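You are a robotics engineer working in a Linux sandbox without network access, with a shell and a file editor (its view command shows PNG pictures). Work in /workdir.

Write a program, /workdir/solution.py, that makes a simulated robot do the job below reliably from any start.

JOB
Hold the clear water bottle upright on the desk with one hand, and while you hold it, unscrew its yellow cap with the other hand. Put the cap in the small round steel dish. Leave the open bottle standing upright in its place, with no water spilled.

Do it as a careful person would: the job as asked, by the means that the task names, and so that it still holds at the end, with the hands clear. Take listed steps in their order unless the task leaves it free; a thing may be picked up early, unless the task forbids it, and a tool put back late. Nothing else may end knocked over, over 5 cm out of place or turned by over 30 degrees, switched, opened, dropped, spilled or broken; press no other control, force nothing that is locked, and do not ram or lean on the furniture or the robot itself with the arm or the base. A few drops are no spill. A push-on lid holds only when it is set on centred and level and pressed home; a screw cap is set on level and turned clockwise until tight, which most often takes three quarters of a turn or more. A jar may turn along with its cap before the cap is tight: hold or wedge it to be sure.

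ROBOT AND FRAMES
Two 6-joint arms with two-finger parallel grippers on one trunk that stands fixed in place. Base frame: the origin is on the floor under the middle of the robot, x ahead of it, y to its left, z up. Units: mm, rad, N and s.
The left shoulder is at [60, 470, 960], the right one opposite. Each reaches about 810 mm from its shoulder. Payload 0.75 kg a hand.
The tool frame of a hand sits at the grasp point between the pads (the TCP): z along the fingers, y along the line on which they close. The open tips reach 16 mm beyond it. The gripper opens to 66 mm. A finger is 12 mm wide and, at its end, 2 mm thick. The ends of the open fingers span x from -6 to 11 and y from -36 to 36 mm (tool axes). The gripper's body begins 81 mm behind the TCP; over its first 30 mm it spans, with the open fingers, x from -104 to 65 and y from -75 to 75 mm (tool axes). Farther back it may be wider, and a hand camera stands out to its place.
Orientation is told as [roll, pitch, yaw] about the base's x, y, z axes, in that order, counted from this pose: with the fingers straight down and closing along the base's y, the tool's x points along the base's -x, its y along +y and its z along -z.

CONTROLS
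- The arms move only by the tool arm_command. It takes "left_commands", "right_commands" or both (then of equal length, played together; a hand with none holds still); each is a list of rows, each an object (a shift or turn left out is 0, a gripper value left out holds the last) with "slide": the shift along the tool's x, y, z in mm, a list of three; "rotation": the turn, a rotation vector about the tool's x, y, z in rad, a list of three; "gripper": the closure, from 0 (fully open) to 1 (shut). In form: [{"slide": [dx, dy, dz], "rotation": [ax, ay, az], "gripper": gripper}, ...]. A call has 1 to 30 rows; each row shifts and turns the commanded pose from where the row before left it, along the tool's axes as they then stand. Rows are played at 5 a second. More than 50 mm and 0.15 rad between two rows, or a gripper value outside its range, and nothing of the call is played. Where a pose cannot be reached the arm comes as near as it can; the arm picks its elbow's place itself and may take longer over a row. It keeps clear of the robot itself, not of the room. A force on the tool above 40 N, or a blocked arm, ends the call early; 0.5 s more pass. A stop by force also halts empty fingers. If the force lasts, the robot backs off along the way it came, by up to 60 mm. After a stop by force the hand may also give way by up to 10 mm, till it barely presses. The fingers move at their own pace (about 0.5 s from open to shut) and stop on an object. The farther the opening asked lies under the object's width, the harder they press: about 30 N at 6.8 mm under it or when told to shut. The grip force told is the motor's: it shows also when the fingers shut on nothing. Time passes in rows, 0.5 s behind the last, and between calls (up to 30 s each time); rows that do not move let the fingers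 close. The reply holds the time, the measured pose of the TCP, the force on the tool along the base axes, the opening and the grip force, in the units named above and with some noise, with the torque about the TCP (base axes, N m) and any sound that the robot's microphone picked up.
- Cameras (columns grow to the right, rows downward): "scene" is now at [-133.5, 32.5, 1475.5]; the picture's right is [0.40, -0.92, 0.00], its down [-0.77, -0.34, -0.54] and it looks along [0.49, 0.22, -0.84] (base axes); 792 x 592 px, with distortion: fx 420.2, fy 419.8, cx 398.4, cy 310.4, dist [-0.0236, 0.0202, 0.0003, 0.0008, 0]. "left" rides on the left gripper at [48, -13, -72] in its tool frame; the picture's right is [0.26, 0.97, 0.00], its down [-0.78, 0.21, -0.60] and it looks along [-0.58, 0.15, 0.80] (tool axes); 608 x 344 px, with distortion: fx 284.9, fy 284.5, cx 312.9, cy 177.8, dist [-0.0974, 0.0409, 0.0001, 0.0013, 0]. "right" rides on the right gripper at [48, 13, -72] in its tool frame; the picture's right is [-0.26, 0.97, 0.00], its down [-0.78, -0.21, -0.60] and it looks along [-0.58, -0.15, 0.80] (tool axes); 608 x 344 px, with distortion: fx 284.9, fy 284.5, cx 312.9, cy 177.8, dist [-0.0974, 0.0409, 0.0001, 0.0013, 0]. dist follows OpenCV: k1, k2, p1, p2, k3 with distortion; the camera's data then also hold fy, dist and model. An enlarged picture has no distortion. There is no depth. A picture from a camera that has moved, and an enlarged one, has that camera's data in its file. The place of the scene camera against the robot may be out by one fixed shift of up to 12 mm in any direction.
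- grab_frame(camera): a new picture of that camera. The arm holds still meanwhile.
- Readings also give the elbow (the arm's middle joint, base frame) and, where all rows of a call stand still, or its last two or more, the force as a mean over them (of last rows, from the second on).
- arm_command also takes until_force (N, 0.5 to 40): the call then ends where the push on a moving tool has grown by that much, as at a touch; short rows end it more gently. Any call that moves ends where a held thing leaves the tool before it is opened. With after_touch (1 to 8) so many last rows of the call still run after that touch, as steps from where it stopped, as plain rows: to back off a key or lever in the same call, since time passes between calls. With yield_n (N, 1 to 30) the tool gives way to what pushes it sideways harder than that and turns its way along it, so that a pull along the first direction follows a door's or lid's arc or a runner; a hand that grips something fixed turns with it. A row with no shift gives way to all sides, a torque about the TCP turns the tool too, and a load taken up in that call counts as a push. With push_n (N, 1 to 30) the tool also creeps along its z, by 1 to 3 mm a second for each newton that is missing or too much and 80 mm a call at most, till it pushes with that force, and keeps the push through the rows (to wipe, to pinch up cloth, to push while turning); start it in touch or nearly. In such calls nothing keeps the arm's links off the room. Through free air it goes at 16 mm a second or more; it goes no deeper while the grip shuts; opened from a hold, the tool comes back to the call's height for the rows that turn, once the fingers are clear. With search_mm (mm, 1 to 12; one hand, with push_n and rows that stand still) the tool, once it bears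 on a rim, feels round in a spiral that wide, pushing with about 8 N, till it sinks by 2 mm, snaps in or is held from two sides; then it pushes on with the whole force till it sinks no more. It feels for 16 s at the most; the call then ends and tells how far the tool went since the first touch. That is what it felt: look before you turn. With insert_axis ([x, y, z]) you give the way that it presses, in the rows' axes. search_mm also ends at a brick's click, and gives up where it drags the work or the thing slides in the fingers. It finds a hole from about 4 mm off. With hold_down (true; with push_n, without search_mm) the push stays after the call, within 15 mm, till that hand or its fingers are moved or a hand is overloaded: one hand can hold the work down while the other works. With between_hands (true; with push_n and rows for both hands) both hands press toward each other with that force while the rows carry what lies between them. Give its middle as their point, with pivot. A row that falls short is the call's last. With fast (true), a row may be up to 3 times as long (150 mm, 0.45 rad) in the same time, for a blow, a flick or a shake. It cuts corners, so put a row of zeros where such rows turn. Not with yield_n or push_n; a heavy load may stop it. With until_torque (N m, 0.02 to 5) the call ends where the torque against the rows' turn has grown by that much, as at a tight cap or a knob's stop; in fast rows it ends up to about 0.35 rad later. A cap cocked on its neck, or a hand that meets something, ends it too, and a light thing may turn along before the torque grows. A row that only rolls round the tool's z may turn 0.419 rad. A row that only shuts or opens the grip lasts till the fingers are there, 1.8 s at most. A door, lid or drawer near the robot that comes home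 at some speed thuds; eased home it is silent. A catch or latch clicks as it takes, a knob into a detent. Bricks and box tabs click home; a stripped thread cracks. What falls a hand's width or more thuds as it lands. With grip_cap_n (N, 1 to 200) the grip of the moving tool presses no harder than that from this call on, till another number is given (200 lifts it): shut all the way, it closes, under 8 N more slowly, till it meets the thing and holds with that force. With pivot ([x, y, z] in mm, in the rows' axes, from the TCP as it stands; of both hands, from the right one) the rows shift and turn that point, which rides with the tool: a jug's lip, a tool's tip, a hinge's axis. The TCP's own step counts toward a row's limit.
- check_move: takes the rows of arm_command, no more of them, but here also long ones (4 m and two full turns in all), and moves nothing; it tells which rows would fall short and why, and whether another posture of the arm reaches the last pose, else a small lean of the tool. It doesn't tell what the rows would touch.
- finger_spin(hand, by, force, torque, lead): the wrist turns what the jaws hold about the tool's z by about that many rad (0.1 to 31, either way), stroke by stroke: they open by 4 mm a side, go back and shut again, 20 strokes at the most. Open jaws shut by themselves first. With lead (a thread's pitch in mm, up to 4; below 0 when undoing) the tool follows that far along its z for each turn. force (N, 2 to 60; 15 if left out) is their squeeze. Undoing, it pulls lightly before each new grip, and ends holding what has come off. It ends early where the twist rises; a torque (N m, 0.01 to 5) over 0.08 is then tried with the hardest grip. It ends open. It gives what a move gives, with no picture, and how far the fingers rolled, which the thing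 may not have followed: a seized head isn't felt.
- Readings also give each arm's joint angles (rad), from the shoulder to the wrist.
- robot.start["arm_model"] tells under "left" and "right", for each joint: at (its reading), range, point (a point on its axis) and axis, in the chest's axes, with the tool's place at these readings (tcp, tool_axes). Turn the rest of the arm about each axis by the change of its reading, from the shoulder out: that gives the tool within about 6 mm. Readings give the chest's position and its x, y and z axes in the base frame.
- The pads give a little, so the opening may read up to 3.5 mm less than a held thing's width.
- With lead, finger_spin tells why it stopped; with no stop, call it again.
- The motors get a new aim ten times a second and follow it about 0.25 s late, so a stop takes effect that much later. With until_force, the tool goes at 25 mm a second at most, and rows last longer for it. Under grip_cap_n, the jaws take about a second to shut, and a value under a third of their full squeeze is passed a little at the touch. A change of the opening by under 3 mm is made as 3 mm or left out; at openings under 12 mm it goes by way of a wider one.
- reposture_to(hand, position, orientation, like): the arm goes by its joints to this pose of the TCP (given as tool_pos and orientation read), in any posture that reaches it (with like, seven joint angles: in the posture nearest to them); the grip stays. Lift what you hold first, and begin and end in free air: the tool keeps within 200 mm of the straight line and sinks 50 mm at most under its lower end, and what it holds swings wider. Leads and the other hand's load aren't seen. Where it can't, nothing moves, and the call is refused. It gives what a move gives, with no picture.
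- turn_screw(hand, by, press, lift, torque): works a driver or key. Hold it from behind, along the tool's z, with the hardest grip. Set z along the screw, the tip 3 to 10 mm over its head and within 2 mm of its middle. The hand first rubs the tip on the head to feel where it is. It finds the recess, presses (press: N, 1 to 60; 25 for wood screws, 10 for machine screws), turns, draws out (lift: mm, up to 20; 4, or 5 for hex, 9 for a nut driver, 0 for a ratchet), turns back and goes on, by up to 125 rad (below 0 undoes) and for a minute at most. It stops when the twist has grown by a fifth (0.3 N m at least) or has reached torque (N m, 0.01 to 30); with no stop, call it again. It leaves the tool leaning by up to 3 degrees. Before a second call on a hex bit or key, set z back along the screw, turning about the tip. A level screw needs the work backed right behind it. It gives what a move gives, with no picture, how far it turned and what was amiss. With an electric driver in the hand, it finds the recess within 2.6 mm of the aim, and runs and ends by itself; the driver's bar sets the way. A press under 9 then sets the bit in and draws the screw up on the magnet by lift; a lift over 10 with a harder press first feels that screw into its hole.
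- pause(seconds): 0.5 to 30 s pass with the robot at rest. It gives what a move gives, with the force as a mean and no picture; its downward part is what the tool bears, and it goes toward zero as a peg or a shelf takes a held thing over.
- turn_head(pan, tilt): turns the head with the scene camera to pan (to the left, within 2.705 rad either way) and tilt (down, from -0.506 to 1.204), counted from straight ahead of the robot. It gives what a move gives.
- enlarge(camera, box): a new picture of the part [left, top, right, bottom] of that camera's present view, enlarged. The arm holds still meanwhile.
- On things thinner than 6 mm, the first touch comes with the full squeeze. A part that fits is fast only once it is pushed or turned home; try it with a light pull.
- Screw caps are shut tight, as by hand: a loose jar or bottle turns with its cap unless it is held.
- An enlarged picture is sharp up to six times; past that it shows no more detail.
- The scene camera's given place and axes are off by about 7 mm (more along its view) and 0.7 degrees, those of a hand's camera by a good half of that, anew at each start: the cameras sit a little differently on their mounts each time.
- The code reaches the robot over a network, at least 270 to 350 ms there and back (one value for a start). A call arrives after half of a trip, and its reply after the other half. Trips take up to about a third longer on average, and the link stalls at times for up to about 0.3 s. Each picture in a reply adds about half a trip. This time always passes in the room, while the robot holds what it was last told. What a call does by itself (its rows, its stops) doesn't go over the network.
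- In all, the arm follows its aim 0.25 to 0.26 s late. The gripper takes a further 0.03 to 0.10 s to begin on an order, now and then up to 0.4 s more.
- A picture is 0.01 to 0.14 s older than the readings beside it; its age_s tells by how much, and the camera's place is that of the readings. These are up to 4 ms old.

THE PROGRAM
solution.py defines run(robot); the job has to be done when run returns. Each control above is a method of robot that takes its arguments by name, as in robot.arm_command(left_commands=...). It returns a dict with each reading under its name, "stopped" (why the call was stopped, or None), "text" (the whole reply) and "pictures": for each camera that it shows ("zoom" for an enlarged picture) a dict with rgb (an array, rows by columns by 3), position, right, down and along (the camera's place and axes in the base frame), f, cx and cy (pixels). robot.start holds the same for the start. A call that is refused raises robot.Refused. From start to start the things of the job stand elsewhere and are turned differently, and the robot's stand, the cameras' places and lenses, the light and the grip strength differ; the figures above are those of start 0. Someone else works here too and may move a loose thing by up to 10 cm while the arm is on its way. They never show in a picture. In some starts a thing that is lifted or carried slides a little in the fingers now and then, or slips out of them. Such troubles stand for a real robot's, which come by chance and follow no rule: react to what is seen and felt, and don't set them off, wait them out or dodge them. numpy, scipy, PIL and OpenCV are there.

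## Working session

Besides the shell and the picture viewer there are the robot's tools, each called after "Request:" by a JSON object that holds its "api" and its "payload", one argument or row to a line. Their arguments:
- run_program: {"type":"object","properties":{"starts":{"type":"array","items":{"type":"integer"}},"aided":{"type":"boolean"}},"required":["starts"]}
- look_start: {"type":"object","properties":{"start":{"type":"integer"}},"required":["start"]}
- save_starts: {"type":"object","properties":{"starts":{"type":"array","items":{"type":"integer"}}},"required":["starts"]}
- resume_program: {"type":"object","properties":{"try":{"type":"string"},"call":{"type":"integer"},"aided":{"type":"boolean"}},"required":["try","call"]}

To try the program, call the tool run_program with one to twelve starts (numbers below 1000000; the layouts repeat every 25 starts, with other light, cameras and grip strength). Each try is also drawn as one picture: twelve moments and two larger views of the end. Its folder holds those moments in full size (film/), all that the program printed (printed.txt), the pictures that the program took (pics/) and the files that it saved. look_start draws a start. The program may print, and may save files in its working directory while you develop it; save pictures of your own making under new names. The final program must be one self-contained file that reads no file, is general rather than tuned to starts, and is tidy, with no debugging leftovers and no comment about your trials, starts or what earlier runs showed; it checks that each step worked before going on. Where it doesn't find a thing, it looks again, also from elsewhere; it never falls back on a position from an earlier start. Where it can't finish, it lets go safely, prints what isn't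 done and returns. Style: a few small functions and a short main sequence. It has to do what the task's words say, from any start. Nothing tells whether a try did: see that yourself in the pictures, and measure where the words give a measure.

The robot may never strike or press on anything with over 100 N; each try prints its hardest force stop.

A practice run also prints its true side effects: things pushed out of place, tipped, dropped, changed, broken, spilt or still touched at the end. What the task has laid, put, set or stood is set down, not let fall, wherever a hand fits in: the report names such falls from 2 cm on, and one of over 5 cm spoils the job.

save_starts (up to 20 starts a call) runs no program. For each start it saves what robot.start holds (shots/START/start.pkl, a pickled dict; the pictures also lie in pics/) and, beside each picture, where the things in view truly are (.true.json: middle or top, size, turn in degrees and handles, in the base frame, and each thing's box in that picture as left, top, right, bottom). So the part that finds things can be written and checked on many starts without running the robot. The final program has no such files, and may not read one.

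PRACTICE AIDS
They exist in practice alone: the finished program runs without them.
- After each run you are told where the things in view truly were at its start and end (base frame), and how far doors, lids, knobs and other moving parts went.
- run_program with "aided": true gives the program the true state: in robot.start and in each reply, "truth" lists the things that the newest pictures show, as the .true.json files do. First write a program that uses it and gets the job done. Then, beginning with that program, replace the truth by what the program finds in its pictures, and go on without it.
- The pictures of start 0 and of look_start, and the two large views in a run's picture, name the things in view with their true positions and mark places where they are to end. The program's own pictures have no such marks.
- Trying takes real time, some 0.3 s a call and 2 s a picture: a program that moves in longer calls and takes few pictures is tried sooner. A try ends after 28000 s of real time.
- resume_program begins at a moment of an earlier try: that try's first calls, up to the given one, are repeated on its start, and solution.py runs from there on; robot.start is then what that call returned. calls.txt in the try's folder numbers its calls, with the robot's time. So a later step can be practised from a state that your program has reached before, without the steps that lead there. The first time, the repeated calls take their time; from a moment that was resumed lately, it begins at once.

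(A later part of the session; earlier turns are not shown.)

View /workdir/runs/023_start604020/film.png

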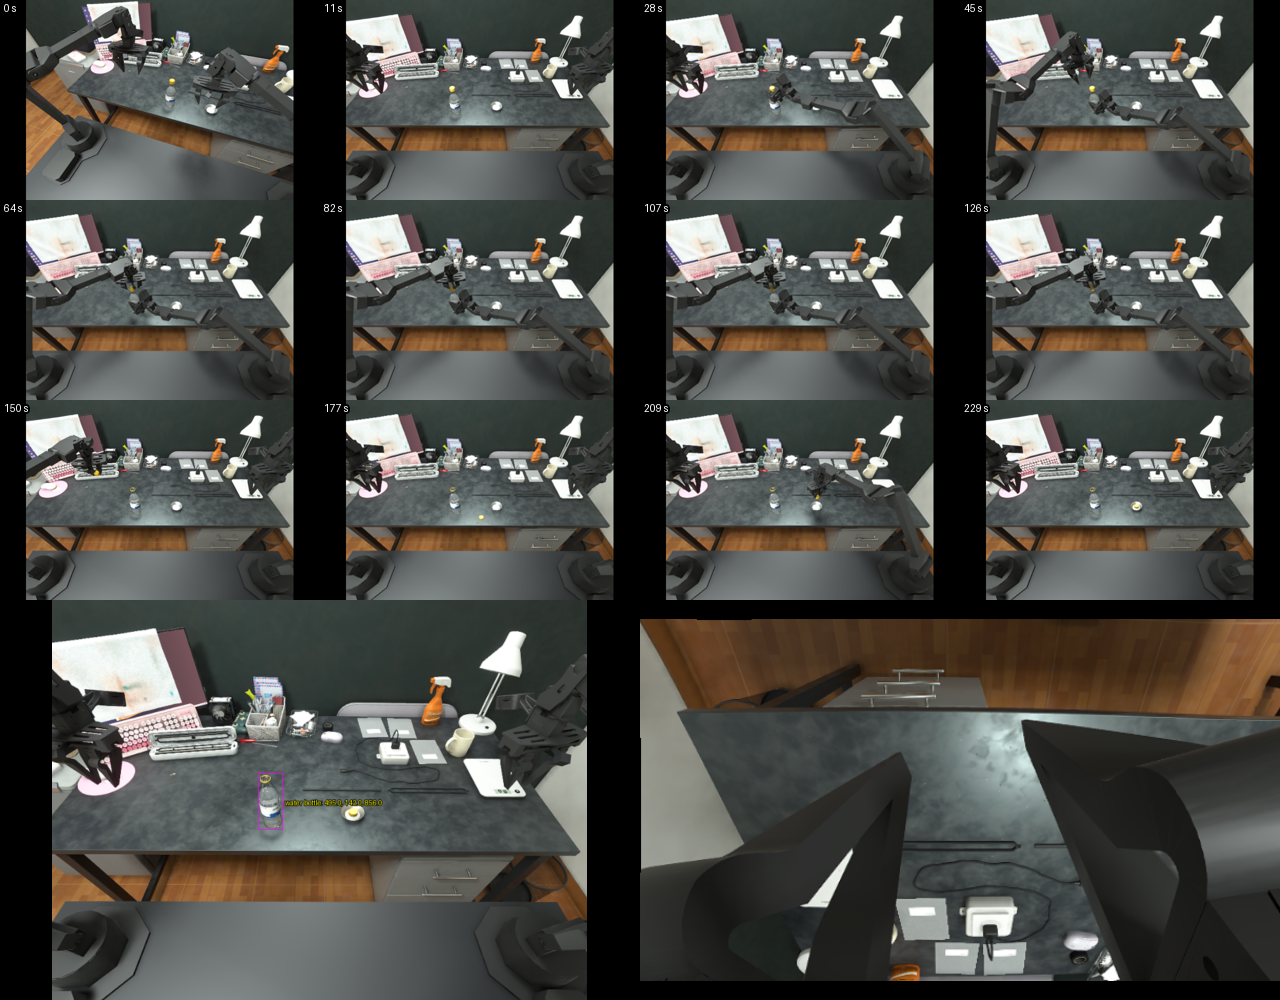

